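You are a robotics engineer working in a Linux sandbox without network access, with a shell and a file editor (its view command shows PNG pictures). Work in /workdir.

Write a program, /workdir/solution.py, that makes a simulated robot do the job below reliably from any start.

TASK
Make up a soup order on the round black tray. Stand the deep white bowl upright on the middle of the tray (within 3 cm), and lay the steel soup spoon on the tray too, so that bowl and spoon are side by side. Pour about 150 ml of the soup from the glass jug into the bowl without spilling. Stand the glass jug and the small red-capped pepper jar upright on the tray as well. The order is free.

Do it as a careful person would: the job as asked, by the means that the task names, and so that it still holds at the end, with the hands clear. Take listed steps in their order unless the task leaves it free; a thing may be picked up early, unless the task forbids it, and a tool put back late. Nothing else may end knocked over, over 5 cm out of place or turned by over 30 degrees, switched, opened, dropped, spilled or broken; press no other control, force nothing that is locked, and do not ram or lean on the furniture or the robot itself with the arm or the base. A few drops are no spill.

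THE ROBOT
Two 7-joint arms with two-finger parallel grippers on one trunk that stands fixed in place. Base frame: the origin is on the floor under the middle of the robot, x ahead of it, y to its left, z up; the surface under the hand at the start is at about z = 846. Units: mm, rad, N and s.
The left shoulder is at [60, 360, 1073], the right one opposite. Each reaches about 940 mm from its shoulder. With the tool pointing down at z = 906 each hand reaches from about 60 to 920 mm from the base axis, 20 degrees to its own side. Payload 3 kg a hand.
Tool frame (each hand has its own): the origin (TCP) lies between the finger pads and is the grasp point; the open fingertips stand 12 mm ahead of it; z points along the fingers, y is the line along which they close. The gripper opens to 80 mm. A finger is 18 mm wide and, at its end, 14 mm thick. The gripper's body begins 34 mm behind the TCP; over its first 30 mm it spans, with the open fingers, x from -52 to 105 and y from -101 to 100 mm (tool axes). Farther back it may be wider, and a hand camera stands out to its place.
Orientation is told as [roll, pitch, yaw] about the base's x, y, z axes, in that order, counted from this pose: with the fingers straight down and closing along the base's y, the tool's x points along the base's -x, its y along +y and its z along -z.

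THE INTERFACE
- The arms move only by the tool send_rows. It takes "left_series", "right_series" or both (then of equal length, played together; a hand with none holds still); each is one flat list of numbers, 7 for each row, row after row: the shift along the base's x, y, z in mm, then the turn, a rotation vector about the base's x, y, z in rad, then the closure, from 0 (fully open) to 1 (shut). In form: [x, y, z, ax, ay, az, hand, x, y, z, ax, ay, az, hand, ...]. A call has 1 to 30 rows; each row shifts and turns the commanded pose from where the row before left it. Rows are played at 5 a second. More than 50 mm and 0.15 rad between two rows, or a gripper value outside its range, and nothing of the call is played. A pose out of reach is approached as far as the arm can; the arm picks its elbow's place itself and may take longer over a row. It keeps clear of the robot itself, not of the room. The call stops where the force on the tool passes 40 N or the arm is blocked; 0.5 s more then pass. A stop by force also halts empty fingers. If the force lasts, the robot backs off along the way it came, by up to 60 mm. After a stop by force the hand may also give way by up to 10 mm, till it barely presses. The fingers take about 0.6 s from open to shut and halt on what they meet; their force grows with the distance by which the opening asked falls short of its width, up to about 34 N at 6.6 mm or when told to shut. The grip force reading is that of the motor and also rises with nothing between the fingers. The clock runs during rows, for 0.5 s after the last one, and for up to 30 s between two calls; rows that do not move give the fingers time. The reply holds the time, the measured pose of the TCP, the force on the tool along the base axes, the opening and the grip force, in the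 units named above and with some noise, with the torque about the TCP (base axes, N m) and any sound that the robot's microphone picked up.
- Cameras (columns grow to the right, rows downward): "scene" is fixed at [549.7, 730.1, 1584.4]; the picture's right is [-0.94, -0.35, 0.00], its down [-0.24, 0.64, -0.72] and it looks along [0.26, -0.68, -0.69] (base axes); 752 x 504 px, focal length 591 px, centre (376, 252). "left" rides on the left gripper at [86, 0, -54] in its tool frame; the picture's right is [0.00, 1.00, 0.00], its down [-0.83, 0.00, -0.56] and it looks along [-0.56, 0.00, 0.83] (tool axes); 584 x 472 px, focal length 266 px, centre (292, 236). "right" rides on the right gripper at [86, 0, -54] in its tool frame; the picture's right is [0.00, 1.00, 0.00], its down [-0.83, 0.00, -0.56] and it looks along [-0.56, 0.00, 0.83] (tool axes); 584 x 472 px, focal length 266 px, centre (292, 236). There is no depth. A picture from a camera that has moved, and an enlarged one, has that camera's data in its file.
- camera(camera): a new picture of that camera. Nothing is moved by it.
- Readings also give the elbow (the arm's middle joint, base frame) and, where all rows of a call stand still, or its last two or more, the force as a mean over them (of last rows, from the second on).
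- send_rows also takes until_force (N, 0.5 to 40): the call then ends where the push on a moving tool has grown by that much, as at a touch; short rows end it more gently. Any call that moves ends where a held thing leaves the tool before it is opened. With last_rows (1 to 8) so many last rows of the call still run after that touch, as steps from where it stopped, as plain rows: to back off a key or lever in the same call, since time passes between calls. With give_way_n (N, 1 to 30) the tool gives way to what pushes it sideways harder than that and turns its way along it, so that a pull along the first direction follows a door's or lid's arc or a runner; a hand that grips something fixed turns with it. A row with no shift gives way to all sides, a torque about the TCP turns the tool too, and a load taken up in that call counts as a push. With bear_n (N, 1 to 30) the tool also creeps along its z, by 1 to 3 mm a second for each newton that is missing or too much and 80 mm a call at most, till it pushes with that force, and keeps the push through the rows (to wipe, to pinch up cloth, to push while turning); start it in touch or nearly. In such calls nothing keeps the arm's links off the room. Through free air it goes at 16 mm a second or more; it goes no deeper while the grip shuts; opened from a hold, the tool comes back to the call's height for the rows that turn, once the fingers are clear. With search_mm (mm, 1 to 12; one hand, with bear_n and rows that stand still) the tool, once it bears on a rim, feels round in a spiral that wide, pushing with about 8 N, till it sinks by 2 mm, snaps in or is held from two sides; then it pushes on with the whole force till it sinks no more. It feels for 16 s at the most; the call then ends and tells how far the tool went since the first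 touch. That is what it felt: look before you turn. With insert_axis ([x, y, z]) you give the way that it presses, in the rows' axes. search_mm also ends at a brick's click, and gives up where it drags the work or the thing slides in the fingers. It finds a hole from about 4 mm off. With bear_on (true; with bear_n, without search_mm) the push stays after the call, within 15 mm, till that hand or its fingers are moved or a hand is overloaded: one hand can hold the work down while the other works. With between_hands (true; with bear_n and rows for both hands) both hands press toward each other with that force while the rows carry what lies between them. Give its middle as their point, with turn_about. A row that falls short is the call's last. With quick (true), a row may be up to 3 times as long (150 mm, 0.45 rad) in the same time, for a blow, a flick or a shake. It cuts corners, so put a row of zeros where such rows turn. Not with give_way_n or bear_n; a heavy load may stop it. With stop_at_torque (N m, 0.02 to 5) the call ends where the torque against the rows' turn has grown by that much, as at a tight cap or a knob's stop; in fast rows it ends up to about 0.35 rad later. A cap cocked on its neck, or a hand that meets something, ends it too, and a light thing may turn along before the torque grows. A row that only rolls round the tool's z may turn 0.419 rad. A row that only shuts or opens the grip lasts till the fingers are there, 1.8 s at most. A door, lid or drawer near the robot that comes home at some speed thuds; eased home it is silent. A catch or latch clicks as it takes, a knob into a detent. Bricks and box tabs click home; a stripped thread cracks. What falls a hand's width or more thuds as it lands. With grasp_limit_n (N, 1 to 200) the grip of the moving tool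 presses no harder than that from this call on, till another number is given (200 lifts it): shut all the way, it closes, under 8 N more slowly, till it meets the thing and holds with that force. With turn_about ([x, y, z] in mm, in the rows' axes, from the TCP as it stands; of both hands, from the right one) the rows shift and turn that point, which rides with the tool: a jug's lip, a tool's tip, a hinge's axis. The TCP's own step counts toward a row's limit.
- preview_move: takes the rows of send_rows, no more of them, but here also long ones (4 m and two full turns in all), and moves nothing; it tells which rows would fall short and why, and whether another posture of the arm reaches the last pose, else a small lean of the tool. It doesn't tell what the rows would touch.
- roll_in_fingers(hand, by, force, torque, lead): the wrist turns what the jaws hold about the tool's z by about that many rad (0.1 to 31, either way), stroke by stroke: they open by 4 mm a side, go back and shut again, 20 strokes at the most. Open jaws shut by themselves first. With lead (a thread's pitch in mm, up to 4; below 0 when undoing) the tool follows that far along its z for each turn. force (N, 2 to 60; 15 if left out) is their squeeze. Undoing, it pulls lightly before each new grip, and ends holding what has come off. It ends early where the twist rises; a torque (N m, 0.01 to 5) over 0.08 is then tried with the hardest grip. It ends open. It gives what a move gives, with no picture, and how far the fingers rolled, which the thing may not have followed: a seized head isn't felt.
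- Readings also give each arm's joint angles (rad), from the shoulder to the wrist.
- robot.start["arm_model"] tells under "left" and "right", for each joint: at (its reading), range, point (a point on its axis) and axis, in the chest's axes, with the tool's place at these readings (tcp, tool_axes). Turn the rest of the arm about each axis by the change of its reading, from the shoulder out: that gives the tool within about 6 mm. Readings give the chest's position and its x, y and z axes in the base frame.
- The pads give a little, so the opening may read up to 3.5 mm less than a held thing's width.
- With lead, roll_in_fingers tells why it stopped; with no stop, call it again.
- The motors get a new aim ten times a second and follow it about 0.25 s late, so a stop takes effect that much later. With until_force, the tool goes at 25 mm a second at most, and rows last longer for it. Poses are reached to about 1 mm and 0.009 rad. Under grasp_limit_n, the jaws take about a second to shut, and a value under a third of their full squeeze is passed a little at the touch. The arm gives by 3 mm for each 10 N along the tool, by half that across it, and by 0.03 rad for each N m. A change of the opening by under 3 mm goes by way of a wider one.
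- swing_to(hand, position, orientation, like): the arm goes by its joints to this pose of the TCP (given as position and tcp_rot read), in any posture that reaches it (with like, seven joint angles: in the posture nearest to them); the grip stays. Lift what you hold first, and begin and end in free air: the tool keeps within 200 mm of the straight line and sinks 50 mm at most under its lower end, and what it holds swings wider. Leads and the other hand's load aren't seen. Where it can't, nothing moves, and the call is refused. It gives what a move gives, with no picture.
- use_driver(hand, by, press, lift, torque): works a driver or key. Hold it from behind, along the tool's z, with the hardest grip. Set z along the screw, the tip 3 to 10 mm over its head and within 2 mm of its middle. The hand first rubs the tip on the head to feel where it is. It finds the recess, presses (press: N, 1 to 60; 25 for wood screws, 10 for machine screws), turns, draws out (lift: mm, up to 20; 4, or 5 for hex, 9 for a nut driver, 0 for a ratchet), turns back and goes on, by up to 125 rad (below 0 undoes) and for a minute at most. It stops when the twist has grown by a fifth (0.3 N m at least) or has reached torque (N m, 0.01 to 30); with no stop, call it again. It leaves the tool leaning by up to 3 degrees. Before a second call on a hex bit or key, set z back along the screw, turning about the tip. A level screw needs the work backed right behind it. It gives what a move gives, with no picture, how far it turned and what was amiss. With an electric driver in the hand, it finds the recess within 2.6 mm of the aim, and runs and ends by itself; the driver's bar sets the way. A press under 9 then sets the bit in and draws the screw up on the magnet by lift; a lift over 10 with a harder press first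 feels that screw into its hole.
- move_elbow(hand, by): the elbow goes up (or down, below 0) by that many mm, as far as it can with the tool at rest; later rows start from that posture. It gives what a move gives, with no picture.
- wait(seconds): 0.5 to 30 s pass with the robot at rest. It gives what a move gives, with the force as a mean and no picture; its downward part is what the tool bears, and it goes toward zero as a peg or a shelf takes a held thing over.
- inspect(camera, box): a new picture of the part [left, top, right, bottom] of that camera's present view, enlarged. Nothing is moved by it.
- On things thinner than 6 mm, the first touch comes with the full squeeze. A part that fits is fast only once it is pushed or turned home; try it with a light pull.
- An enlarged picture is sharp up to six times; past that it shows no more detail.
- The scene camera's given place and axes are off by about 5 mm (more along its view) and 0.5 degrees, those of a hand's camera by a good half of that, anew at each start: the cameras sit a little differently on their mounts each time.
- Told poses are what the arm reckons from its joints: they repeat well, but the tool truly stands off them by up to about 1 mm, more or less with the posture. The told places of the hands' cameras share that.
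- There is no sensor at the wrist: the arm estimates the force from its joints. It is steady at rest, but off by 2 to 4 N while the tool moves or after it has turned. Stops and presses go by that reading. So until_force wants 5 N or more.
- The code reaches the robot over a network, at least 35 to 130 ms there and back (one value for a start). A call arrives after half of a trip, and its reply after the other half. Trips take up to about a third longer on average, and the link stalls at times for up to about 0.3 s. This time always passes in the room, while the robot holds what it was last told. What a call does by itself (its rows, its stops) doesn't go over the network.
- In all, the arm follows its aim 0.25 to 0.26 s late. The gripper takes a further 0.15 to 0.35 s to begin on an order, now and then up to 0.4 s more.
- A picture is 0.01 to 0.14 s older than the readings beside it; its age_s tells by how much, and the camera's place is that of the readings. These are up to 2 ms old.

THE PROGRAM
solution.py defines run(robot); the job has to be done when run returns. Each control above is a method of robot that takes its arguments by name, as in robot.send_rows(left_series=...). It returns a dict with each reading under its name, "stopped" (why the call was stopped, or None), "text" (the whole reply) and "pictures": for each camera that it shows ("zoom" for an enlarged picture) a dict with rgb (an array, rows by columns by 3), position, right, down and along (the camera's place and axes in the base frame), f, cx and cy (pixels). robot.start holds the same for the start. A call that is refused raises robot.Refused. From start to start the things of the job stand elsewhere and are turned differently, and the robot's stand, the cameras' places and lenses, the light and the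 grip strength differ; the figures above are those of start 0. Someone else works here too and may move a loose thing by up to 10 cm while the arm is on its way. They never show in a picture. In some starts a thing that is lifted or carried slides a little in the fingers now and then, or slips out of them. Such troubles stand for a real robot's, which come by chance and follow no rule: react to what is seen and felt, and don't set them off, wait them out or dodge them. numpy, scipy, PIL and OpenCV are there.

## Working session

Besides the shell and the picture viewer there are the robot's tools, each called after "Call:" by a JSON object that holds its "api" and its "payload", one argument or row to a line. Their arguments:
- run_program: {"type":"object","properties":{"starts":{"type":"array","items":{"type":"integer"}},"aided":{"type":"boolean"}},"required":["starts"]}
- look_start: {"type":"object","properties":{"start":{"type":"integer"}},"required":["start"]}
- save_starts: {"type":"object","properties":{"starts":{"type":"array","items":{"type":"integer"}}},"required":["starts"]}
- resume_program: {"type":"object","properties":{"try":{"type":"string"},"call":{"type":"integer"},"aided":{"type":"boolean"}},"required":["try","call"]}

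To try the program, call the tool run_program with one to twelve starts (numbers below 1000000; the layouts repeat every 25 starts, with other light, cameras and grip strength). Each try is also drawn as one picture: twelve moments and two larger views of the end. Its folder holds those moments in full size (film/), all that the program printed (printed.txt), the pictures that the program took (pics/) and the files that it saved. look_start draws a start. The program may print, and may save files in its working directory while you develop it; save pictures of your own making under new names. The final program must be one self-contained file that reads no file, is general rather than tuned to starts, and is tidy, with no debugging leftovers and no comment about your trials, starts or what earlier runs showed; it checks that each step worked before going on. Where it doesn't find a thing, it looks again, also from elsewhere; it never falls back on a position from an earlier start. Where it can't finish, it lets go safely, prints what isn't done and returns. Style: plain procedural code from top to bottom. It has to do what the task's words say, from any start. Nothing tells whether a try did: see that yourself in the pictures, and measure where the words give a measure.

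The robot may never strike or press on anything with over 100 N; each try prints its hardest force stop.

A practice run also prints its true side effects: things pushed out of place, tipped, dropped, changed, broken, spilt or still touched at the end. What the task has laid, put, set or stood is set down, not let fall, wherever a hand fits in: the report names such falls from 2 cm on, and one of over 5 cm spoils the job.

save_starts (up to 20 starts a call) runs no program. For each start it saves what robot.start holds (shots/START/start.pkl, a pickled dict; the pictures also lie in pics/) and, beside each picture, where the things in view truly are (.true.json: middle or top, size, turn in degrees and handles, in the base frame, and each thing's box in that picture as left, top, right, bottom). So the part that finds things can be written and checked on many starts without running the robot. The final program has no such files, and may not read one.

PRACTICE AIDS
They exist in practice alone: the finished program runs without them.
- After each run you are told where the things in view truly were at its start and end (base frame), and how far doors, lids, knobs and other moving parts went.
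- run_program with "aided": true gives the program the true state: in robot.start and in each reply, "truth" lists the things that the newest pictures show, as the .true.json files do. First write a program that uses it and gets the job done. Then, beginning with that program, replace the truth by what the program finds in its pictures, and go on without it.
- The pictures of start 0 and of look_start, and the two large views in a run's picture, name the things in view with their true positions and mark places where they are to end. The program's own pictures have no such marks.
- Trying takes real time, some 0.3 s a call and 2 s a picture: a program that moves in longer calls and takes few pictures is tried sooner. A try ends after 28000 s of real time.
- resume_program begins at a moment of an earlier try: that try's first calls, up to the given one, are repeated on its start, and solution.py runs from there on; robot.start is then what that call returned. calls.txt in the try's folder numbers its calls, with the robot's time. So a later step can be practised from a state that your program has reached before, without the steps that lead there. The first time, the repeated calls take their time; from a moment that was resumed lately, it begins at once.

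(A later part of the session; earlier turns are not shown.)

```bash
cd /workdir && cat src/c_see.py
```

```text
# ---------------------------------------------------------------- pictures

# Outlines that are matched to edges in the pictures. Round things: heights and radii.
PROFILES = {
    'tray': ([14, 15], [TRAY_RADIUS, TRAY_RADIUS]),
    'bowl': ([0, 12, 30, 62, 66], [52, 62, 73, 82, 82]),
    'jar': ([113, 135], [25.5, 25.5]),
}
SPOON_EDGE = [(-97, 1.5, 2), (-90, 8, 3), (-68, 8.5, 6), (-25, 5.5, 11), (15, 3.5, 13),
              (33, 3.5, 11), (42, 12.5, 11), (57, 19, 12), (74, 18.5, 14), (89, 12, 15), (97, 2, 16)]
PRESS_EDGE = [(-131, -120, 85), (-131, 120, 85), (-105, 149, 100), (85, 149, 100), (108, 125, 106),
              (108, -125, 106), (85, -149, 100), (-105, -149, 100), (-131, -120, 85)]
HANDLE_PATH = [(36, 0, 122), (48, 0, 120), (59, 0, 112), (60, 0, 67), (46, 0, 53)]
PAD_EDGE = [(7.7, 43, 12), (7.7, 49.5, 12), (7.7, 49.5, -5), (-10.3, 49.5, -5), (-10.3, 43, -5)]

# Weights of log red, green and blue under which each thing is brighter than its surroundings.
TINTS = {'tray': (-2, 0, 0), 'pad': (0, -1, 0), 'bowl': (0, 0, 2), 'spoon': (0, 2, 0),
         'press': (1, -1, 0), 'jar': (1, -2, 1), 'jug': (1, 0.5, -1.5), 'handle': (0, 2.2, 2.2)}


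def project(view, points):
    x, y, z = np.moveaxis((points - view['eye']) @ view['axes'].T, -1, 0)
    return view['f'] * np.stack([x, y], -1) / np.maximum(z, 1.0)[..., None] + view['centre']


def sample(image, pixels):
    pixels = np.float32(np.clip(pixels, -5, 5000))
    return cv2.remap(image, pixels[..., 0], pixels[..., 1], cv2.INTER_LINEAR)


def blank_out(mask, view, points):
    hull = cv2.convexHull(np.int32(np.clip(project(view, points), -9000, 9000)))
    cv2.fillConvexPoly(mask, hull, 0.0)


def make_view(bot, hand, picture):
    """A picture with its camera's true place and a mask of what the gripper doesn't hide."""
    now, rgb = bot['now'], np.float32(picture['rgb'])
    tool = Rotation.from_euler('xyz', now[hand + '_tcp_rot']).as_matrix() @ TOOL_DOWN
    tcp = picture['position'] - tool @ CAMERA_ON_TOOL
    view = {'eye': picture['position'] + tool @ bot['camera_error'][hand], 'f': picture['f'],
            'axes': np.array([picture['right'], picture['down'], picture['along']]),
            'centre': np.array([picture['cx'], picture['cy']]) - 0.5, 'tcp': tcp, 'tool': tool,
            'log': np.log(cv2.GaussianBlur(rgb, (0, 0), 0.7) + 0.1 * rgb.mean() + 2),
            'free': np.zeros(rgb.shape[:2], np.float32)}
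    view['free'][2:-2, 2:-2] = 1
    half = now[hand + '_gripper_width'] / 2
    hiders = [[(x, side * (half + y), z) for x in (-12, 12)
               for y, z in ((-2, 13), (15, 13), (-2, -7), (8, -36), (32, -36))] for side in (-1, 1)]
    for corners in (*hiders, [(x, y, -34) for x in (-60, 22) for y in (-200, 200)]):
        blank_out(view['free'], view, tcp + corners @ tool.T)
    return view


def look(bot, hand):
    return make_view(bot, hand, call(bot, 'camera', camera=hand)['pictures'][hand])


def tinted(view, name):
    if name not in view:
        view[name] = view['log'] @ np.float32(TINTS[name])
    return view[name]


def along_edge(corners, spacing):
    """Points along a broken line, and its direction at each."""
    points, directions = [], []
    for a, b in zip(np.array(corners, float), np.array(corners[1:], float)):
        count = int(np.ceil(length(b - a) / spacing))
        points += [a + (b - a) * (i + 0.5) / count for i in range(count)]
        directions += [unit(b - a)] * count
    return np.array(points), np.array(directions)


def outline(name, eye, level):
    """Points of a thing's outline as seen from eye, and the way out at each, in its own frame."""
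    if name in ('spoon', 'press'):
        mirrored = [(x, -y, z) for x, y, z in SPOON_EDGE[::-1]]
        points, along = (along_edge(SPOON_EDGE + mirrored, 6) if name == 'spoon'
                         else along_edge(PRESS_EDGE, 16))
        return points, unit(np.cross([0, 0, 1], along))
    if name == 'jug':
        heights = np.linspace(9, level, 8)
        radii = np.interp(heights, SLICES, BORE)
    else:
        heights = np.linspace(PROFILES[name][0][0], PROFILES[name][0][-1], 2 if name == 'tray' else 6)
        radii = np.interp(heights, *PROFILES[name])
    out = np.c_[heading(np.arange(0, 360, 7.5) + bearing(eye)), np.zeros(48)]
    points = radii[:, None, None] * out + heights[:, None, None] * [0, 0, 1]
    slopes = np.r_[1e3, np.diff(radii) / np.diff(heights), -1e3]
    faces = unit(out - slopes[:, None, None] * [0, 0, 1])
    sight = unit(points - eye)
    below, above = np.sum(faces[:-1] * sight, -1), np.sum(faces[1:] * sight, -1)
    grazing = (np.minimum(below, above) < 0.04) & (np.maximum(below, above) > -0.04)
    normals = faces[:-1] * np.abs(above)[..., None] + faces[1:] * np.abs(below)[..., None]
    return points[grazing], across(normals, sight)[grazing]


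def contrast(view, name, points, normals, blur):
    """How much brighter it is inside than outside the points (-1 to 1), and which are in view."""
    step = normals * (blur + 1.3 * length(points - view['eye'])[..., None] / view['f'])
    inside, outside = project(view, points - step), project(view, points + step)
    change = sample(tinted(view, name), inside) - sample(tinted(view, name), outside)
    return change / np.hypot(change, 0.4), sample(view['free'], inside) * sample(view['free'], outside)


def match(name, places, views, blur, level):
    """For each of the nearby places, how well the thing's outline fits the pictures (up to 1)."""
    places = places[:, None] * [1, 1, 1, name == 'spoon']
    total, count = 0.0, 0.0
    for view in views:
        points, normals = outline(name, view['eye'] - places[:, 0, :3].mean(0), level)
        points, normals = placed(points, places), placed(normals, places * [0, 0, 0, 1])
        edge, seen = contrast(view, name, points, normals, blur)
        if name == 'spoon':
            lengthwise, _ = contrast(view, name, points, np.cross([0, 0, 1], normals), blur)
            edge = np.abs(edge) - np.abs(lengthwise) + 0.3 * edge
        total, count = total + (edge * seen).mean(1), count + seen.mean(1)
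    return total / np.maximum(count, min(0.6 * len(views), 1.4))


def climb(score, best, steps):
    """Searches ever finer grids round best; score takes the tries and the grid's spacing."""
    for scale, span in ((1, 4), (0.5, 2), (0.25, 2), (0.1, 2)):
        axes = [np.arange(-span, span + 1) * step * scale if step else [0] for step in steps]
        tries = best + np.stack(np.meshgrid(*axes), -1).reshape(-1, len(steps))
        scores = score(tries, scale * steps[0])
        best = tries[np.argmax(scores)]
    return best, scores.max()


def fit(name, place, views, level=None, rise=0.0):
    """The best place for the thing within about 15 mm of the given one, and how well it fits."""
    steps = [2.5, 2.5, 0, 1.5] if name == 'spoon' else [3.5, 3.5, rise, 0]
    place, _ = climb(lambda tries, step: match(name, tries, views, step / 2, level), place, steps)
    return place, match(name, place[None], views, 1.0, level)[0]


def camera_error(views):
    """How far a hand's camera sits from its told place, judged by where it sees the finger pads."""
    points, along = along_edge(PAD_EDGE, 1.5)
    normals = unit(np.cross(along, points - CAMERA_ON_TOOL))
    points, normals = (np.vstack([part, part * [1, -1, 1]]) for part in (points, normals))

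    def score(errors, blur):
        return sum(contrast(view, 'pad', view['tcp'] + (points - errors[:, None]) @ view['tool'].T,
                            normals @ view['tool'].T, blur)[0].mean(1) for view in views) / len(views)

    error, quality = climb(score, np.zeros(3), [2, 2, 2])
    return error if quality > 0.4 else np.zeros(3)


def find(name, views, world, area, level=None):
    """The place in the area (x and y ranges) where the thing fits best, and how well."""
    cells = np.stack(np.meshgrid(*[np.arange(-28.0, 29, 8)] * 2, [0], [0]), -1).reshape(-1, 4)
    found = []
    for x in np.arange(area[0], area[1] + 32, 64):
        for y in np.arange(area[2], area[3] + 32, 64):
            places = cells + [x, y, COUNTER_Z, 0]
            if name in CYLINDERS:
                places[:, 2] = foot_height(world, places[:, :2])
            scores = match(name, places, views, 6.0, level)
            found.append((places[np.argmax(scores)], scores.max()))
    found.sort(key=lambda hit: -hit[1])
    return max((fit(name, place, views, level) for place, _ in found[:4]), key=lambda hit: hit[1])


def find_spoon(views, world, area):
    """Looks for the spoon's edges in a map of the counter, leaving out what other things hide."""
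    cell = 2.0
    x, y = np.meshgrid(np.arange(area[0] - 100, area[1] + 60, cell),
                       np.arange(area[2] - 100, area[3] + 100, cell), indexing='ij')
    feet = np.dstack([x, y, foot_height(world, np.dstack([x, y]))])
    from_tray = length(feet[..., :2] - world['tray'][:2])
    from_front = x - world['press'][0] - COUNTER_FRONT
    plain = (np.abs(from_tray - TRAY_RADIUS) > 10) & ((np.abs(from_front) > 8) | (from_tray < TRAY_FLAT))
    edges, count = np.zeros(x.shape, complex), np.zeros(x.shape)
    round_about = heading(np.arange(15, 360, 30))
    for view in views:
        free = view['free'].copy()
        for solid in np.vstack([fixed_solids(world)[:4], loose_solids(world, 'spoon')]):
            rim = solid[:2] + np.sign(round_about) * solid[3:5] + (solid[6] + 3) * round_about
            blank_out(free, view, np.array([[*xy, solid[2] + up * solid[5]]
                                            for xy in rim for up in (-1, 1)]))
        pixels = project(view, feet + [0, 0, 9])
        seen = plain * cv2.erode(sample(free, pixels), np.ones((5, 5)))
        slope = np.dstack(np.gradient(sample(tinted(view, 'spoon'), pixels))) @ [1, 1j]
        edges += seen * slope ** 2 / (np.abs(slope) ** 2 + 0.12 ** 2)
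        count += seen
    edges = ndimage.gaussian_filter(edges / np.maximum(count, 1.5), 0.7)
    spectrum, found = np.fft.fft2(edges), []
    points, normals = outline('spoon', None, None)
    for yaw in np.arange(0, 360, 4.0):
        turn, stencil = np.array([0, 0, 0, yaw]), np.zeros(x.shape, complex)
        rows, columns = np.int32(np.round(placed(points, turn)[:, :2] / cell)).T
        stencil[rows, columns] = (placed(normals, turn)[:, :2] @ [1, 1j]) ** 2
        scores = np.fft.ifft2(spectrum * np.fft.fft2(stencil).conj()).real
        scores *= (from_front > 0) & (y > area[2]) | (from_tray < TRAY_RADIUS)
        found.append((np.r_[feet.reshape(-1, 3)[np.argmax(scores)], yaw], scores.max()))
    peaks = [hit for i, hit in enumerate(found) if found[i - 1][1] < hit[1] >= found[i - 89][1]]
    peaks.sort(key=lambda hit: -hit[1])
    starts = [place + [0, 0, 0, flip] for place, _ in peaks[:3] or found[:1] for flip in (0, 180)]
    return max((fit('spoon', place, views) for place in starts), key=lambda hit: hit[1])


def handle_scores(jug, view, yaws):
    """For each yaw, how clearly the two edges of the glass handle show there."""
    points, along = along_edge(HANDLE_PATH, 3)
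    places = np.c_[np.tile(jug[:3], (len(yaws), 1)), yaws][:, None]
    points, along = placed(points, places), placed(along, places * [0, 0, 0, 1])
    sight = unit(points - view['eye'])
    sideways, shown = unit(np.cross(along, sight)), length(np.cross(along, sight))
    lines = []
    for offset in np.arange(-6, 6.1, 0.5):
        edge, seen = contrast(view, 'handle', points + offset * sideways, sideways, 0.1)
        lengthwise, _ = contrast(view, 'handle', points + offset * sideways, across(along, sight), 0.1)
        lines.append(np.mean((np.abs(edge) - np.abs(lengthwise)) * seen * shown, 1))
    return np.minimum(lines[:-16], lines[16:]).max(0)
```

```bash
cd /workdir && cat src/d_plan.py
```

```text
# ---------------------------------------------------------------- room for the hand

BLOCKED, IMPOSSIBLE = 1e3, 1e5


def foot_height(world, xy):
    return COUNTER_Z + TRAY_FLOOR * (length(xy - world['tray'][:2]) < TRAY_FLAT)


def solids_of(name, place):
    """A solid is [x, y, z, half x, half y, half z, radius, radius of its ring]."""
    return np.array([[*placed(np.array([s, 0, (low + high) / 2]), place), 0, 0,
                      (high - low) / 2, radius, 0] for s, radius, low, high in CYLINDERS[name]])


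def loose_solids(world, but=None):
    solids = [solids_of(name, world[name]) for name in CYLINDERS if name in world and name != but]
    return np.vstack([np.empty((0, 8)), *solids])


def fixed_solids(world):
    boxes = np.array(FURNITURE, float)
    low, high, corner = boxes[:, 0:6:2], boxes[:, 1:6:2], boxes[:, 6:]
    solids = np.c_[(low + high) / 2 + world['press'][:3], (high - low) / 2 - corner * [1, 1, 0],
                   corner, 0 * corner]
    rim = [*world['tray'][:3], 0, 0, TRAY_RIM - 3, 7, TRAY_RADIUS - 7]
    return np.vstack([solids, rim])


def hand_parts(opening):
    """A part is [x, y, z in the tool frame, rounding, upright radius, upright half height]."""
    balls = [(0, y, -55, 22) for y in (-75, -45, -15, 15, 45, 75)]
    balls += [(0, y, -82, 31) for y in (-72, -25, 25, 72)]
    balls += [(90, 0, -62, 30), (58, 0, -88, 26), (0, 0, -135, 50), (55, 0, -135, 34)]
    for side in (-1, 1):
        balls += [(0, side * (opening / 2 + out), z, radius)
                  for out, z, radius in ((6, 3, 10), (12, -20, 14))]
        balls += [(0, side * 90, -46, 14), (-36, side * 9, -52, 22), (-36, side * 9, -72, 22)]
    return np.c_[balls, np.zeros((len(balls), 2))]


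def load_parts(name, place, grasp):
    solids = solids_of(name, place)
    centres = (solids[:, :3] - grasp[:3]) @ tool_axes(grasp)
    return np.c_[centres, np.zeros(len(solids)), solids[:, 6], solids[:, 5]]


def arm_at(hand, poses):
    """Balls round wrist and forearm with the elbow up, and how far the arm is from its limits."""
    axes, root = tool_axes(poses), shoulder(hand)
    along = axes[:, :, 2]
    wrist = knuckle = poses[:, :3] - 207 * along
    for _ in range(3):
        out, span = unit(wrist - root), np.clip(length(wrist - root), 100, 718)[:, None]
        up = across(np.array([0, 0, 1.0]), out)
        ahead = (span ** 2 + 327 ** 2 - 393 ** 2) / (2 * span)
        elbow = root + ahead * out + np.sqrt(327 ** 2 - ahead ** 2) * up
        forearm = unit(wrist - elbow - 82 * across(up, unit(wrist - elbow)))
        inward = -across(forearm, along)
        wrist = knuckle + 88 * inward
    rough = poses[:, 5] - bearing(wrist - root)
    twist = SIDE[hand] * (rough + wrapped(bearing(np.einsum('ni,nij->nj', inward, axes)) - rough))
    bend = np.degrees(np.arccos(np.clip(np.sum(forearm * along, 1), -1, 1)))
    span = length(wrist - root)
    margin = np.min([716 - span, span - 300, 2 * (twist + 205), 2 * (115 - twist),
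                     2 * (bend - 10)], axis=0)
    bulge = wrist - 30 * forearm + 65 * SIDE[hand] * np.cross(inward, along)
    centres = np.stack([knuckle, wrist, bulge, wrist - 130 * forearm, wrist - 250 * forearm], 1)
    return centres, margin


def gaps(centres, sizes, solids):
    """For each set of centres, the least gap between the parts there and the solids."""
    centres, sizes, solids = (np.asarray(a, np.float32) for a in (centres, sizes, solids))
    least = np.full(len(centres), 1e3)
    for solid in solids:
        x, y, z = np.moveaxis(np.abs(centres - solid[:3]) - solid[3:6], -1, 0)
        level = np.abs(np.hypot(np.maximum(x, 0), np.maximum(y, 0)) - solid[7])
        level += np.minimum(np.maximum(x, y), 0) - solid[6] - sizes[:, 1]
        z = z - sizes[:, 2]
        gap = np.hypot(np.maximum(level, 0), np.maximum(z, 0)) + np.minimum(np.maximum(level, z), 0)
        least = np.minimum(least, (gap - sizes[:, 0]).min(1))
    return least


def swept(hand, poses, parts):
    """Centres and sizes of all that moves with the hand, and the arm's margin, at each pose."""
    arm, margin = arm_at(hand, poses)
    centres = poses[:, None, :3] + np.einsum('nij,kj->nki', tool_axes(poses), parts[:, :3])
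    sizes = np.vstack([parts[:, 3:], [[60, 0, 0]] * arm.shape[1]])
    return np.concatenate([centres, arm], 1), sizes, margin


def pose_costs(hand, poses, parts, world, but=None):
    """How tight each pose is; BLOCKED by a loose thing, IMPOSSIBLE by furniture or reach."""
    centres, sizes, margin = swept(hand, poses, parts)
    loose = gaps(centres, sizes, loose_solids(world, but))
    fixed = gaps(centres, sizes, fixed_solids(world))
    tight = sum((np.maximum(0, 25 - gap) / 5) ** 2 for gap in (loose, fixed, margin * 0.6 + 5))
    return tight + BLOCKED * (loose < 4) + IMPOSSIBLE * ((fixed < 3) | (margin < 0))


def route(hand, first, last, parts, world, load=None):
    """Two poses to pass between first and last, and the way's cost. A load is kept level."""
    random = np.random.default_rng(0)
    best = np.array([[*(first + share * (last - first))[:3], share] for share in (0.33, 0.67)])
    lowest = [min(first[0], last[0]) - (15 if load else 100), -np.inf, min(first[2], last[2]), 0]
    for spread in (1.0, 1.0, 0.6, 0.3, 0.15):
        tries = best + spread * random.normal(size=(36, 2, 4)) * [80, 80, 0 if load else 70, 0.4]
        tries[0] = best
        tries = np.clip(tries, lowest, [np.inf, np.inf, np.inf, 1])
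        corners = np.tile([first, first, first, last], (len(tries), 1, 1))
        corners[:, 1:3] += tries[..., 3:] * (last - first)
        corners[:, 1:3, :3] = tries[..., :3]
        poses = np.linspace(corners[:, :-1], corners[:, 1:], 12, axis=2)
        costs = pose_costs(hand, poses.reshape(-1, 6), parts, world, load).reshape(len(tries), 3, -1)
        legs = length(np.diff(corners, axis=1) * [1, 1, 1, 2, 2, 2])
        total = costs.max((1, 2)) + np.sum(legs * (1 + costs.mean(2) / 5), 1) / 60
        choice = np.argmin(total)
        best = tries[choice]
    return list(corners[choice, 1:3]), costs[choice].max() + legs[choice].sum() / 60


# ---------------------------------------------------------------- planning a transfer

def grasps_of(name):
    """TCP poses in the thing's own frame, and how much less each is to be trusted."""
    if name == 'spoon':
        table = [((s, 0, 15 + abs(pitch) / 12 + abs(roll) / 2, roll, pitch, yaw),
                  abs(s) / 4 + abs(pitch) / 5 + abs(roll))
                 for s in (12, 0, -15, -30) for yaw in (0, 180)
                 for pitch in (0, -15, 15, 28) for roll in (0, -8, 8)]
    elif name == 'bowl':
        table = []
        for roll in (20, -20, 30, -30):
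            for pitch in (0, -15, 15):
                closing = tool_axes(np.array([0, 0, 0, roll, pitch, 0.0]))[:2, 1]
                table.append(((*(-71 * np.sign(roll) * unit(closing)), 48, roll, pitch, 0),
                              abs(roll) - 20 + abs(pitch) / 3))
    elif name == 'jug':
        table = [((0, 0, 128, 0, pitch, half + skew), (skew / 15) ** 2 + abs(pitch) / 3)
                 for half in (0, 180) for skew in (0, -20, 20, -40, 40) for pitch in (0, -15, 15)]
    else:
        table = [((0, 0, 124, 0, pitch, 0), (pitch / 20) ** 2)
                 for pitch in (0, -20, 20, -35, 35, -50, 50, -62, 62)]
    return np.array([pose for pose, _ in table], float), np.array([cost for _, cost in table])


def stances(hand, name, places, world):
    """Every way of gripping the thing at the places: which place, TCP poses and their costs."""
    grasps, _ = grasps_of(name)
    turns = np.arange(-270, 271, 15) if name in ('bowl', 'jar') else np.array([-360, 0, 360])
    which = np.repeat(np.arange(len(places)), len(turns))
    turned = np.array(places)[which]
    turned[:, 3] = wrapped(turned[:, 3]) + np.tile(turns, len(places))
    poses = np.tile(grasps, (len(turned), 1, 1))
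    poses[..., :3] = placed(grasps, turned[:, None])
    poses[..., 5] += turned[:, None, 3]
    flat, parts = poses.reshape(-1, 6), hand_parts(OPENING[name])
    costs = np.maximum(pose_costs(hand, flat, parts, world, name),
                       pose_costs(hand, backed(flat, STAND_OFF), parts, world, name))
    return which, poses, costs.reshape(poses.shape[:2])


def plan_transfer(bot, world, name, goals):
    """The best way to bring a thing to one of the goals (place, cost); None where none is in reach."""
    plans = []
    for hand in SIDE:
        _, picks, pick_costs = stances(hand, name, [world[name]], world)
        which, puts, put_costs = stances(hand, name, [place for place, _ in goals], world)
        put_costs += np.array([cost for _, cost in goals])[which, None]
        for g, trust in enumerate(grasps_of(name)[1]):
            costs = (trust + pick_costs[:, None, g] + put_costs[None, :, g]
                     + np.abs(picks[:, None, g, 5] - puts[None, :, g, 5]) / 40
                     + np.abs(picks[:, None, g, 5]) / 90)
            for i in np.argsort(costs.min(1))[:3:2]:
                j = np.argmin(costs[i])
                plans.append({'name': name, 'hand': hand, 'pick': picks[i, g], 'put': puts[j, g],
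                              'goal': goals[which[j]][0], 'cost': costs[i, j]})
    routed = []
    for plan in sorted(plans, key=lambda plan: plan['cost'])[:14]:
        best = min([IMPOSSIBLE] + [other['cost'] for other in routed])
        if plan['cost'] + 20 > best:
            break
        hand, pick, put = plan['hand'], plan['pick'], plan['put']
        parts = np.vstack([hand_parts(HELD_WIDTH[name][1]), load_parts(name, world[name], pick)])
        height = COUNTER_Z + CARRY_HEIGHT[name]
        aside = np.array([(x, y, height - world[name][2]) for x in (0, -14, 14) for y in (0, -14, 14)])
        lifts = shifted(np.tile(pick, (len(aside), 1)), aside)
        lifted = lifts[np.argmin(pose_costs(hand, lifts, parts, world, name) + length(aside) / 2)]
        arrived = shifted(put, [0, 0, height - plan['goal'][2]])
        between, cost = route(hand, lifted, arrived, parts, world, name)
        plan.update(carry=[lifted, *between, arrived], parts=parts, cost=plan['cost'] + cost)
        if plan['cost'] < best:
            ready = backed(pick, STAND_OFF)
            between, cost = route(hand, bot['aim'][hand], ready, hand_parts(OPENING[name]), world)
            plan['approach'] = [*between, ready]
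            whole = [*plan['approach'], pick, *plan['carry'], put, backed(put, STAND_OFF)]
            if (cost < BLOCKED or plan['cost'] >= BLOCKED) and in_reach(bot, hand, whole):
                routed.append(plan)
    return min(routed, key=lambda plan: plan['cost'], default=None)


def pouring_bearing(jug):
    """The way the right hand best points when it takes the jug from the side."""
    return bearing(jug[:3] - shoulder('right')) + 30


def tray_goals(world, name):
    """Places on the tray with their costs: bowl in the middle, spoon right of it, the rest left."""
    middle = np.r_[world['tray'][:2], COUNTER_Z + TRAY_FLOOR, 0]
    if name == 'bowl':
        return [(middle + [8, -6, 0, 0], 0)]
    if name == 'spoon':
        return [(middle + [*(123 * heading(off - 90)), 0, off + flip], abs(off) / 3 + flip / 60)
                for off in (0, -15, 15, -30, 30) for flip in (0, 180)]
    if name == 'jar':
        return [(middle + [*(128 * heading(78 + off)), 0, 0], abs(off) / 3) for off in (0, -12, 12)]
    goals = []
    for radius, angle in ((128, 148), (135, 148), (135, 138)):
        jug = middle + [*(radius * heading(angle)), 0, 0]
        goals += [(jug + [0, 0, 0, pouring_bearing(jug) + off],
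                   abs(off) / 2 + 1.5 * (radius - 128) + (148 - angle) / 2) for off in (0, -12, 12)]
    return goals


def counter_goals(world, name, plan=None):
    """Free places on the counter that both hands reach, out of the way of the given plan."""
    solids = np.vstack([fixed_solids(world), loose_solids(world, name)])
    sweep = None
    if plan:
        way = [backed(plan['pick'], STAND_OFF), plan['pick'], *plan['carry'], plan['put']]
        sweep = swept(plan['hand'], in_steps(way, 25.0, 12.0), plan['parts'])[:2]
    goals = []
    for x in world['press'][0] + COUNTER_FRONT + np.arange(55, 380, 35):
        for y in world['tray'][1] + np.arange(200, 800, 35):
            for turn in (0,) if name in ('bowl', 'jar') else (0, -60, 60, 180):
                place = np.array([x, y, COUNTER_Z, world[name][3] + turn])
                own = solids_of(name, place)
                room = gaps(own[None, :, :3], own[:, [7, 6, 5]], solids)[0]
                if sweep:
                    room = min(room, gaps(*sweep, own).min())
                away = length(place[:2] - world[name][:2])
                if room > 15 and away > 40 and own[:, 0].min() > world['press'][0] + COUNTER_FRONT:
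                    central = length(place[:2] - [620, 0]) / (40 if plan else 8)
                    goals.append((place, max(0, 60 - room) / 3 + away / 30 + central + abs(turn) / 60))
    return sorted(goals, key=lambda goal: goal[1])[:16]


def next_transfer(bot, world, wanted):
    """A transfer to the tray, or else one that clears the way or brings a thing in reach."""
    waits_for = {'bowl': 'spoon', 'jar': 'bowl'}
    wanted = [name for name in wanted if waits_for.get(name) not in wanted]
    plans = {}
    for name in wanted:
        plans[name] = plan_transfer(bot, world, name, tray_goals(world, name))
        if plans[name] and plans[name]['cost'] < BLOCKED:
            return plans[name]
    for name, plan in plans.items():
        for _ in range(3):
            if plan:
                way = [backed(plan['pick'], STAND_OFF), plan['pick'], *plan['carry'], plan['put']]
                sweep = swept(plan['hand'], in_steps(way, 25.0, 12.0), plan['parts'])[:2]
                others = [other for other in CYLINDERS if other in world and other != plan['name']]
                name = min(others, key=lambda n: gaps(*sweep, solids_of(n, world[n])).min())
            goals = counter_goals(world, name, plan)
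            plan = plan_transfer(bot, world, name, goals) if goals else None
            if not plan:
                break
            if plan['cost'] < BLOCKED:
                return plan
    return None
```

```bash
cd /workdir && cat src/e_act.py; cat src/dev_aided.py; cat tplan.py; cat lg.sh
```

```text
# ---------------------------------------------------------------- moving things

def go_home(bot, world, hand):
    parts = hand_parts(bot['opening'][hand])
    for _ in range(3):
        between, _ = route(hand, bot['aim'][hand], HOME[hand], parts, world)
        if move(bot, hand, *between, HOME[hand]):
            break
        move(bot, hand, shifted(bot['aim'][hand], [0, 0, 40]), step=10.0)
    if np.abs(np.subtract(bot['now'][hand + '_joint angles'], HOME_JOINTS)).max() > 0.5:
        swing(bot, hand, HOME[hand], HOME_JOINTS)


def take(bot, hand, name, grasp, stand_off):
    """Goes in along the fingers and grips. Where nothing is held then, it backs out again."""
    ready = backed(grasp, stand_off)
    if move(bot, hand, ready, grasp, step=5.0, until_force=9):
        set_fingers(bot, hand, 0.0)
        if holds(bot, hand, name):
            return True
        set_fingers(bot, hand, OPENING[name])
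    print(f'The grip on the {name} failed.')
    move(bot, hand, ready, step=12.0)
    return False


def set_down(bot, hand, height):
    """Lowers the load until it bears, which should be with the TCP at about that height."""
    below = bot['aim'][hand].copy()
    below[2] = height - 12
    move(bot, hand, below, step=2.4, until_force=6.5)


def let_go(bot, hand, name, stand_off):
    set_fingers(bot, hand, OPENING[name])
    move(bot, hand, backed(bot['aim'][hand], stand_off), step=10.0)


def transfer(bot, world, plan):
    name, hand = plan['name'], plan['hand']
    bot['opening'][hand] = OPENING[name]
    if not move(bot, hand, *plan['approach']):
        return
    seen = look_closely(bot, world, hand, name)
    if seen is None or length(seen[:2] - world[name][:2]) > 12:
        print(f'The {name} is not where it was.')
        return
    turned = wrapped(seen[3] - world[name][3])
    pick = np.r_[placed(plan['pick'][:3] - world[name][:3], np.r_[seen[:3], turned]),
                 plan['pick'][3:] + [0, 0, turned]]
    if not take(bot, hand, name, pick, STAND_OFF):
        return
    carried = (move(bot, hand, shifted(pick, [0, 0, 3]), plan['carry'][0], step=8.0)
               and holds(bot, hand, name)
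               and move(bot, hand, *plan['carry'][1:], step=20.0, turn=6.0))
    if holds(bot, hand, name):
        set_down(bot, hand, plan['put'][2])
    if not carried:
        print(f'The {name} did not arrive.')
    let_go(bot, hand, name, STAND_OFF)


# ---------------------------------------------------------------- pouring

def soup_volume(level):
    return np.interp(level, SLICES + 0.25, np.cumsum(np.pi * BORE ** 2 * 0.5)) / 1000


def tilt_that_keeps(volume):
    """The tilt at which so many ml stay in the jug."""
    tilts = np.arange(89.5, 30, -0.5)[:, None]
    chord = np.clip((BORE[-1] - (JUG_HEIGHT - SLICES) / np.tan(np.radians(tilts))) / BORE, -1, 1)
    kept = np.sum(BORE ** 2 * (np.arccos(chord) - chord * np.sqrt(1 - chord ** 2)), 1) * 0.5 / 1000
    return np.interp(volume, kept, tilts[:, 0]) + 1.6


def side_grasp(jug, towards):
    return np.r_[jug[:2] - 2 * heading(towards), jug[2] + NECK, 90, 90, towards - 90]


def over_bowl(bowl, towards, tilt):
    """The side grip, rolled by tilt, with the jug's lip just short of the bowl's middle."""
    lip = heading(tilt) @ [LIP_RADIUS, JUG_HEIGHT - NECK]
    return np.r_[bowl[:2] - (20 + lip) * heading(towards - 90) - 2 * heading(towards),
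                 bowl[2] + 181, 90, 90 + tilt, towards - 90]


def pouring_way(world, grasp, tilt):
    towards = grasp[5] + 90
    raised = shifted(grasp, [0, 0, 181 - NECK])
    return [raised, *(over_bowl(world['bowl'], towards, t) for t in (20, 40, tilt))]


def pour(bot, world, keep):
    """Takes the jug by its neck, tips it until keep ml are left, and stands it back."""
    ideal = pouring_bearing(world['jug'])
    towards = ideal + np.clip(wrapped(world['jug'][3] - ideal) / 2, -12, 12)
    grasp = side_grasp(world['jug'], towards)
    ready, tilt = backed(grasp, 65), tilt_that_keeps(keep)
    high = shifted(ready, [0, 0, 150])
    set_fingers(bot, 'right', FULL_OPEN)
    if (swing(bot, 'right', high, POUR_JOINTS)
            and in_reach(bot, 'right', [ready, grasp, *pouring_way(world, grasp, tilt)])
            and move(bot, 'right', ready, step=25.0)):
        seen = look_closely(bot, world, 'right', 'jug')
        if seen is not None and length(seen[:2] - world['jug'][:2]) < 12:
            grasp = side_grasp(seen, towards)
            if take(bot, 'right', 'jug', grasp, 65):
                way = pouring_way(world, grasp, tilt_that_keeps(world['soup']) - 5)
                if move(bot, 'right', *way, step=12.0, turn=3.0):
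                    move(bot, 'right', over_bowl(world['bowl'], towards, tilt), turn=0.35)
                    call(bot, 'wait', seconds=4)
                    move(bot, 'right', *way[::-1], shifted(grasp, [0, 0, 25]), step=12.0, turn=3.0)
                set_down(bot, 'right', grasp[2])
                let_go(bot, 'right', 'jug', 65)
        move(bot, 'right', high, step=25.0)
    swing(bot, 'right', HOME['right'], HOME_JOINTS)


# ---------------------------------------------------------------- the job

def misplaced(world):
    """The things that are not yet where they belong on the tray."""
    wanted = []
    for name in CYLINDERS:
        if name in world:
            off = min(length(world[name][:2] - goal[:2]) for goal, _ in tray_goals(world, name))
            if off > 20:
                wanted.append(name)
    return wanted


def run(robot):
    bot = {'robot': robot, 'now': dict(robot.start), 'opening': dict.fromkeys(SIDE, FULL_OPEN),
           'aim': {hand: np.r_[robot.start[hand + '_position'],
                               np.degrees(robot.start[hand + '_tcp_rot'])] for hand in SIDE}}
    world = {}
    survey(bot, world)
    for _ in range(10):
        wanted = misplaced(world)
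        plan = next_transfer(bot, world, wanted) if wanted else None
        if not plan:
            break
        transfer(bot, world, plan)
        go_home(bot, world, plan['hand'])
        survey(bot, world)
    if wanted:
        print('Not done:', wanted)
        return
    world['soup'] = read_soup(bot, world)
    pour(bot, world, world['soup'] - PORTION_ML)
    survey(bot, world)
    read_soup(bot, world)


# ---- dev
import pickle
np.set_printoptions(precision=1, suppress=True, linewidth=200)
NAMES = {'round serving tray': 'tray', 'deep bowl': 'bowl', 'soup spoon': 'spoon', 'small glass jug': 'jug', 'spice jar': 'jar'}
TR = {}; OUT = {}; LOG = open('log.txt', 'w')
def tplace(k):
    t = TR[k]; p = np.array([*t['centre'][:2], 858 if t['foot_top_z'][0] > 854 else 850, t['yaw'] if k in ('spoon', 'jug') else 0.])
    if k == 'jug': p[:2] -= 11 * heading(p[3])
    return p
def feed(r):
    s = ''
    for t in r.get('truth', []):
        k = NAMES.get(t['name'])
        if k:
            if k in TR and (length(np.subtract(t['centre'], TR[k]['centre'])) > 1.5 or abs(t['tilt'] - TR[k]['tilt']) > 1): s += f" {k}{t['centre']} y{t['yaw']} t{t['tilt']} f{t['foot_top_z'][0]}"
            TR[k] = t
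    return s
_call = call
def call(bot, control, **a):
    r = _call(bot, control, **a); n = bot['now']
    hs = [h for h in SIDE if h + '_series' in a or a.get('hand') == h]
    print(n['t'], control, *[f"{h[0]} {n[h+'_position']} aim{bot['aim'][h][3:]} w{n[h+'_gripper_width']} F{n[h+'_force']} q{np.round(n[h+'_joint angles'],1)}" for h in hs], (r['stopped'] or '')[:110], [l for l in r['text'].split('\n') if 'sound' in l or 'heard' in l], feed(r), file=LOG, flush=True)
    return r
def shot(bot, hand, tag, P=None, rad=95):
    r = call(bot, 'camera', camera=hand); c = dict(r['pictures'][hand], truth={k: dict(t) for k, t in TR.items()}, hand=hand, tcp=bot['now'][hand + '_position'], rot=bot['now'][hand + '_tcp_rot'], width=bot['now'][hand + '_gripper_width'])
    OUT[f'{len(OUT):02d}{tag}'] = c
    if P is not None:
        d = P - c['position']; z = d @ c['along']; u = c['cx'] + c['f'] * (d @ c['right']) / z; v = c['cy'] + c['f'] * (d @ c['down']) / z; q = rad * c['f'] / z
        r = call(bot, 'inspect', camera=hand, box=[int(max(0, u - q)), int(max(0, v - q)), int(min(584, u + q)), int(min(472, v + q))])
        OUT[f'{len(OUT):02d}{tag}z'] = dict(c, **r['pictures']['zoom'])
def survey(bot, world):
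    if not TR: feed(bot['robot'].start)
    T = tplace('tray'); bot['opening'] = dict.fromkeys(SIDE, FULL_OPEN)
    for dy in (0, 200):
        move_hands(bot, {'right': [np.array([T[0] - 40, min(T[1] + dy, 60), 1160, 0, 0, 0])], 'left': [np.array([T[0] - 40, max(T[1] + 400 + dy, -60), 1160, 0, 0, 0])]})
        for h in SIDE: shot(bot, h, 's')
    J = tplace('jug')
    if J[2] > 855 and 'jz' not in bot:
        bot['jz'] = 1
        move(bot, 'left', HOME['left'])
        for dy in (120, 0, -120):
            move(bot, 'right', np.array([J[0] + 40, J[1] + dy, 1100, 0, 10, 0])); shot(bot, 'right', 'j', J[:3] + [0, 0, 74])
    move_hands(bot, {h: [HOME[h]] for h in SIDE})
    for k in TR: world[k] = tplace(k)
    world.setdefault('press', world['tray'] + [166, 655, 0, 0])
def look_closely(bot, world, hand, name):
    shot(bot, hand, name); call(bot, 'camera', camera=hand); return tplace(name)
def read_soup(bot, world):
    J = world['jug']
    move(bot, 'left', np.array([J[0] - 20, J[1] + 170, 1130, 0, -40, -80]), np.array([J[0] - 20, J[1] + 130, 1000, 0, -35, -80]))
    shot(bot, 'left', 'level', J[:3] + [0, 0, 45], 65)
    go_home(bot, world, 'left')
    return 258.
_transfer = transfer
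def transfer(bot, world, plan):
    print('PLAN', plan['name'], plan['hand'], int(plan['cost']), plan['pick'], plan['goal'], file=LOG)
    _transfer(bot, world, plan)
    shot(bot, plan['hand'], 'after'); t = TR[plan['name']]
    print('RESULT', plan['name'], plan['hand'][0], 'err', (tplace(plan['name']) - plan['goal'])[[0, 1, 3]], 'tilt', t['tilt'], file=LOG)
_set_down = set_down
def set_down(bot, hand, height):
    shot(bot, hand, 'held'); _set_down(bot, hand, height)
_in_reach = in_reach
def in_reach(bot, hand, corners):
    ok = _in_reach(bot, hand, corners)
    if not ok:
        poses = in_steps([bot['aim'][hand], *corners], 400.0, 100.0)
        try: txt = bot['robot'].preview_move(**{hand + '_series': rows_through(bot, hand, poses)})['text']
        except Exception as e: txt = str(e)
        print('NOREACH', hand, poses.astype(int).tolist(), txt[:400], file=LOG)
    return ok
_run = run
def run(robot):
    try: _run(robot)
    finally: pickle.dump(OUT, open('out.pkl', 'wb'))
import sys,time,data
exec(''.join(open('src/'+f).read() for f in ('a_head.py','b_motion.py','d_plan.py')))
np.set_printoptions(precision=0,suppress=True,linewidth=200)
def in_reach(*a): return True
def world_of(T):
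    w={}
    for k,n in dict(tray='round serving tray',bowl='deep bowl',spoon='soup spoon',jug='small glass jug',jar='spice jar').items():
        w[k]=np.array([*T[n]['centre'][:2],850,T[n]['yaw'] if k in('spoon','jug') else 0])
    w['jug'][:2]-=11*heading(w['jug'][3]); w['press']=w['tray']+[166,655,0,0]
    return w
import pickle,os
if not os.path.exists('worlds.pkl'): pickle.dump([world_of(data.tr(data.load(i))) for i in range(25)],open('worlds.pkl','wb'))
W=pickle.load(open('worlds.pkl','rb'))
def sim(w,v=False):
    bot={'aim':dict(HOME)}; wanted=['spoon','bowl','jug','jar']; s=''
    for k in range(9):
        if not wanted: break
        p=next_transfer(bot,w,wanted)
        if not p: s+=' STUCK'+str(wanted); break
        w[p['name']]=p['goal']; park=p['goal'][2]<851
        if not park: wanted.remove(p['name'])
        elif p['name'] not in wanted: wanted.append(p['name'])
        s+=' | %s%s %s c%d %s>%d'%('PARK ' if park else '',p['name'],p['hand'][0],p['cost'],p['pick'][3:].astype(int).tolist(),p['put'][5])
        if v: print(p['name'],p['goal'],np.array(p['approach']+p['carry']))
    return s
if __name__=='__main__':
  for i in map(int,sys.argv[1:]) if sys.argv[1:] else range(25):
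    t=time.time(); s=sim(W[i],len(sys.argv)==2); print(i,'%.0fs'%(time.time()-t),s,flush=True)
sed 's/aim\[[^]]*\] //g; s/q\[[^]]*\]//g; s/the force on the tool changed.*now/TOUCH/; s/send_rows//; s/\[\]//; s/stopped in row/STOP/' | grep -v "camera *$" | cut -c1-${1:-230}
```

```bash
cd /workdir && cat vt.py; cat t3.py; nproc; ls runs; ls runs/* | head -60
```

```text
import sys,time,glob,pickle,data
exec(''.join(open('/workdir/src/'+f).read() for f in ('a_head.py','b_motion.py','c_see.py','d_plan.py','e_act.py')))
np.set_printoptions(precision=1,suppress=True,linewidth=220)
NAMES = {'round serving tray': 'tray', 'deep bowl': 'bowl', 'soup spoon': 'spoon', 'small glass jug': 'jug', 'spice jar': 'jar'}
def tworld(TR):
    w={}
    for k,t in TR.items():
        p = np.array([*t['centre'][:2], t['foot_top_z'][0], t['yaw'] if k in ('spoon', 'jug') else 0.])
        if k == 'jug': p[:2] -= 11 * heading(p[3])
        w[k]=p
    w['press']=w['tray']+[166,655,0,0]
    return w
def load1(i):
    o=data.load(i); T={NAMES[n]:t for n,t in data.tr(o).items() if n in NAMES}; out={}
    for k,c in o.items():
        if c['hand']=='scene': continue
        c['truth']=T; c['rot']=Rotation.from_matrix(c['pose'][1]@TOOL_DOWN).as_euler('xyz'); c['width']=80
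        out['%02d'%len(out)+(k if k[:2]=='st' else k[:-1])]=c
    return out
def sets(which):
    if '1' in which:
        for i in range(25): yield 'L%d'%i,load1(i)
    if '2' in which:
        for d in sorted(glob.glob('/workdir/runs/01[23]_*')): yield d[-7:],pickle.load(open(d+'/out.pkl','rb'))
def V(c,err=None):
    h=c['hand']; return make_view({'now':{h+'_tcp_rot':c['rot'],h+'_gripper_width':c['width']},'camera_error':err or {h:np.zeros(3)}},h,c)
def calib(o):
    return {h:camera_error([V(c) for k,c in o.items() if c['hand']==h and k[2:] in('s','start_left','start_right')][:2]) for h in SIDE}
def surveys(o):
    s=[c for k,c in o.items() if k[2:]=='s']; return [s[i:i+4] for i in range(0,len(s),4)]
def crop(c,v,name,places,level=65,rad=75,size=260,z=40):
    u=project(v,places[0][:3]+[0,0,z]); r=rad*v['f']/((places[0][:3]+[0,0,z]-v['eye'])@v['axes'][2]); k=size/2/r
    im=cv2.warpAffine(c['rgb'][:,:,::-1],np.array([[k,0,size/2-k*u[0]],[0,k,size/2-k*u[1]]]),(size,size),flags=cv2.INTER_CUBIC)
    im=cv2.convertScaleAbs(im,alpha=110/c['rgb'].mean())
    for p,col in zip(places,((0,255,0),(255,255,0))):
        for q in project(v,placed(outline(name,v['eye']-p[:3],level)[0],p)): cv2.circle(im,tuple(np.int32((q-u)*k+size/2).tolist()),1,col,-1)
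    return im[::-1,::-1]
def show(z,n=6):
    while len(z)%n: z.append(z[0]*0)
    cv2.imwrite('/workdir/v/a.png',np.vstack([np.hstack(z[i:i+n]) for i in range(0,len(z),n)]))
from vt import *
R={n:[] for n in ('tray','press','bowl','jar','jug','spoon')};Z=[];tt=dict.fromkeys(R,0)
for nm,o in sets(sys.argv[1]):
    e=calib(o); S=surveys(o)
    for i,s in enumerate(S):
        vs=[V(c,e) for c in s]; w=tworld(s[-1]['truth']); T=w['tray']; lv=31 if i==len(S)-1 and any('level' in k for k in o) else 65
        if nm=='start71' and i>4: break
        for n in R:
            if n=='press' and i: continue
            area=(T[0]-150,T[0]+390,T[1]-150,T[1]+800); t=time.time()
            p,q=find_spoon(vs,w,area) if n=='spoon' else find(n,vs,w,area,lv); tt[n]+=time.time()-t
            d=(p-w[n])[[0,1,3]]; d[2]=wrapped(d[2])*(n=='spoon'); R[n].append([*d,q*100])
            if np.abs(d).max()>6: print(nm,i,n,d,round(q,2),flush=True)
for n in R: a=np.array(R[n]); print(n,a.mean(0),a.std(0),a.min(0),a.max(0),round(tt[n]/len(a),2))
2
003_start0
004_start11
005_start11
006_start11
007_start11
008_start11
009_start26
009_start27
009_start31
010_start25
010_start28
010_start29
010_start30
010_start33
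010_start34
010_start35
010_start37
010_start38
010_start39
010_start40
010_start41
011_start32
011_start36
011_start42
011_start43
011_start44
011_start45
011_start46
011_start47
011_start48
011_start49
012_start50
012_start51
012_start71
013_start52
013_start55
013_start56
013_start58
013_start60
013_start62
013_start64
013_start65
013_start68
013_start69
013_start72
013_start74
runs/003_start0:
calls.txt
film
film.png
out.pkl
pics
printed.txt
solution.py

runs/004_start11:
calls.txt
film
film.png
out.pkl
pics
printed.txt
solution.py

runs/005_start11:
calls.txt
film
film.png
out.pkl
pics
printed.txt
solution.py

runs/006_start11:
calls.txt
film
film.png
out.pkl
pics
printed.txt
solution.py

runs/007_start11:
calls.txt
film
film.png
out.pkl
pics
printed.txt
solution.py

runs/008_start11:
calls.txt
film
film.png
out.pkl
pics
printed.txt
solution.py

runs/009_start26:
calls.txt
film
film.png
out.pkl
pics
```

```bash
cd /workdir && (time python tplan.py) 2>&1 | cut -c1-260
```

```text
0 2s  | spoon r c15 [0, 0, 40]>0 | bowl l c5 [-20, 0, 15]>15 | jug l c23 [0, 0, 68]>-121 | jar l c32 [0, -50, -15]>-90
1 4s  | jug l c14 [0, 0, -100]>49 | spoon r c29 [-8, 0, 89]>180 | bowl r c21 [20, 0, -45]>-30 | jar l c11 [0, -20, -15]>-30
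2 2s  | spoon r c31 [0, 28, 107]>0 | bowl r c9 [20, 0, -45]>-45 | jug l c32 [0, 15, -35]>63 | jar r c7 [0, -20, -30]>-30
3 2s  | spoon r c11 [0, 0, -4]>0 | bowl l c6 [20, 0, -90]>-90 | jug l c21 [0, 0, -87]>53 | jar l c10 [0, 20, -150]>-150
4 2s  | spoon r c29 [0, 0, 27]>0 | bowl l c6 [-20, 0, 45]>45 | jug l c16 [0, 0, -80]>-130 | jar l c13 [0, 20, -135]>-165
5 2s  | spoon r c8 [0, 0, 9]>0 | bowl l c25 [20, 0, -90]>-105 | jug l c23 [0, 0, -77]>49 | jar l c9 [0, -20, -30]>-30
6 3s  | spoon r c40 [8, 28, -6]>0 | bowl r c6 [20, 0, -45]>-30 | jug l c22 [0, 0, -52]>-126 | jar r c6 [0, 0, 0]>0
7 2s  | spoon r c12 [0, 0, 70]>0 | bowl r c6 [20, 0, -45]>-30 | jug l c20 [0, 0, -63]>49 | jar l c8 [0, -20, -30]>-30
8 3s  | spoon r c57 [8, -15, 70]>180 | bowl l c9 [20, 0, -105]>-105 | jug l c22 [0, 0, -73]>-130 | jar r c7 [0, 0, 0]>0
9 2s  | spoon r c14 [0, 0, 88]>180 | bowl l c6 [-20, 0, 45]>45 | jug l c21 [0, 0, -74]>-130 | jar l c12 [0, 20, -135]>-165
10 2s  | spoon r c13 [0, 0, 90]>180 | bowl l c7 [20, 0, -75]>-90 | jug l c21 [0, 0, -90]>53 | jar l c11 [0, 20, 45]>75
11 3s  | spoon r c13 [0, 0, 90]>180 | bowl l c6 [-20, 0, 30]>30 | jug l c21 [0, 0, -84]>49 | jar l c35 [0, -50, 15]>-90
12 6s  | spoon r c10 [0, 0, 35]>0 | bowl l c6 [-20, 0, 30]>30 | jar r c9 [0, -20, 15]>15 | jug l c25 [0, 0, -90]>49
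13 3s  | spoon r c14 [0, 0, 30]>180 | bowl l c5 [-20, 0, 15]>15 | jug l c16 [0, 0, 67]>58 | jar l c18 [0, -35, 0]>-75
14 2s  | spoon r c10 [0, 0, -42]>0 | bowl l c6 [-20, 0, 30]>30 | jug l c24 [0, 0, 24]>-126 | jar l c23 [0, 35, -150]>-150
15 2s  | spoon r c18 [0, -15, 43]>180 | bowl l c30 [20, 0, -105]>-105 | jug l c17 [0, 0, -76]>-126 | jar l c8 [0, -20, -30]>-30
16 3s  | spoon r c13 [0, 0, 89]>180 | bowl l c6 [-20, 0, 45]>45 | jug l c18 [0, 0, -13]>49 | jar l c11 [0, 20, -135]>-165
17 3s  | spoon r c23 [0, -15, 29]>180 | bowl l c8 [-20, 0, 60]>45 | jug l c24 [0, -15, -89]>-112 | jar l c14 [0, -35, -15]>-75
18 3s  | spoon l c22 [0, 0, -45]>-15 | bowl l c5 [-20, 0, 15]>15 | jug l c23 [0, 0, -98]>66 | jar l c15 [0, -35, 0]>-75
19 4s  | spoon r c9 [0, 0, -15]>0 | bowl l c6 [-20, 0, 45]>45 | jug l c22 [0, 0, -61]>-107 | jar l c41 [0, -62, 45]>-90
20 2s  | spoon r c14 [0, 0, 90]>180 | bowl l c6 [-20, 0, 45]>45 | jug l c21 [0, 0, -90]>49 | jar l c12 [0, 20, -120]>-165
21 2s  | spoon r c11 [0, 0, -8]>0 | bowl r c5 [-20, 0, 15]>15 | jug r c22 [0, 0, 52]>180 | jar r c31 [0, 62, 195]>105
22 2s  | spoon r c9 [0, 0, 3]>0 | bowl r c7 [20, 0, -30]>-30 | jug r c19 [0, 0, 97]>20 | jar r c28 [0, 62, 195]>105
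23 2s  | spoon r c11 [0, 0, -58]>0 | bowl r c6 [20, 0, -45]>-45 | jug r c28 [0, -15, 96]>203 | jar l c34 [0, -50, 0]>-90
24 4s  | spoon r c12 [0, 0, 2]>0 | bowl l c6 [-20, 0, 30]>30 | jug l c46 [0, 0, -94]>49 | jar r c8 [0, 0, 0]>0

real	1m7.104s
user	1m6.688s
sys	0m0.580s
```

View /workdir/start0/pics/000_scene.png

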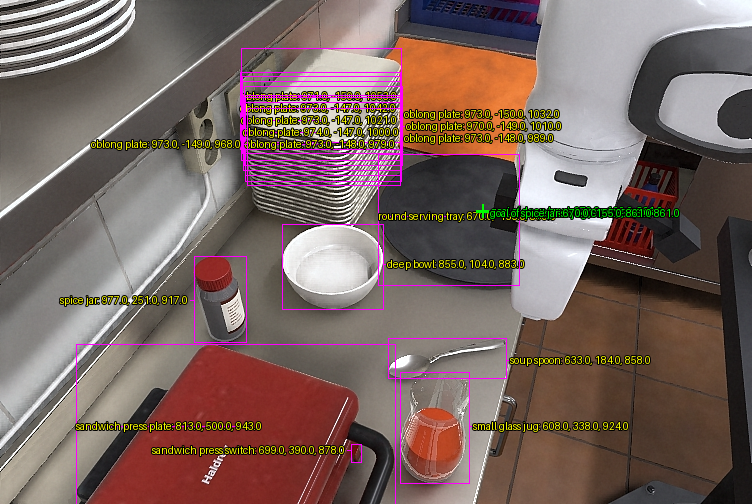

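```bash
cd /workdir && sed -i 's/T\[1\]-150,T\[1\]+800/T[1]-120,T[1]+800/' t3.py && (python t3.py 1 > /tmp/t31.txt 2>&1 &) ; python t3.py 2; sleep 5; cat /tmp/t31.txt
```

```text
start51 0 spoon [-1.8  6.4 -0.1] 0.49
start55 2 spoon [-6.4  1.2 -0.4] 0.5
start55 4 spoon [-6.4  1.2 -0.6] 0.49
tray [ 0.4  0.   0.  84.7] [1.3 1.4 0.  4.7] [-2.3 -3.7  0.  74.6] [ 3.9  3.7  0.  91.6] 0.62
press [ 0.  -0.7  0.  41.6] [2.1 2.1 0.  2.6] [-3.5 -5.1  0.  37.6] [ 3.9  2.   0.  45.5] 0.8
bowl [-0.7 -0.2  0.  91.1] [1.1 1.3 0.  5.6] [-3.5 -4.   0.  78.3] [ 1.8  2.2  0.  98.6] 0.66
jar [-0.5 -0.2  0.  86.8] [1.1 0.9 0.  2.1] [-2.7 -2.6  0.  76.6] [ 1.3  1.5  0.  89.4] 0.61
jug [-0.2 -0.2  0.  71.1] [1.1 1.4 0.  6. ] [-3.  -4.9 -0.  60.5] [ 2.   2.9 -0.  88.2] 0.69
spoon [-2.4  0.2 -0.1 60.4] [ 2.   2.   1.1 12.4] [-6.4 -3.8 -3.7 33.9] [ 3.6  6.4  3.6 86. ] 1.62
L1 0 spoon [-1.2  8.6  3.4] 0.48
L5 0 press [6.2 1.3 0. ] 0.39
tray [ 0.3  0.5  0.  83.4] [1.7 1.4 0.  4.4] [-2.6 -2.1  0.  75.9] [ 4.   3.1  0.  90.9] 0.61
press [ 0.7  0.4  0.  40.4] [2.7 1.2 0.  2.4] [-3.  -2.7  0.  36.8] [ 6.2  3.4  0.  47.7] 0.76
bowl [-0.8  0.2  0.  86.8] [1.7 1.5 0.  4.2] [-3.4 -2.7  0.  72.5] [ 3.6  3.1  0.  91. ] 0.61
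jar [-0.7 -0.3  0.  85.8] [1.5 1.2 0.  3.7] [-4.1 -2.5  0.  69.4] [ 3.2  2.2  0.  89.1] 0.57
jug [ 0.   0.2  0.  66.8] [1.1 1.4 0.  4.4] [-2.3 -3.3  0.  55.7] [ 1.9  2.6  0.  77. ] 0.64
spoon [-1.3  1.   0.6 45.1] [2.  2.5 1.2 6.8] [-4.2 -4.1 -2.1 33.9] [ 3.2  8.6  3.4 60.8] 1.57
```

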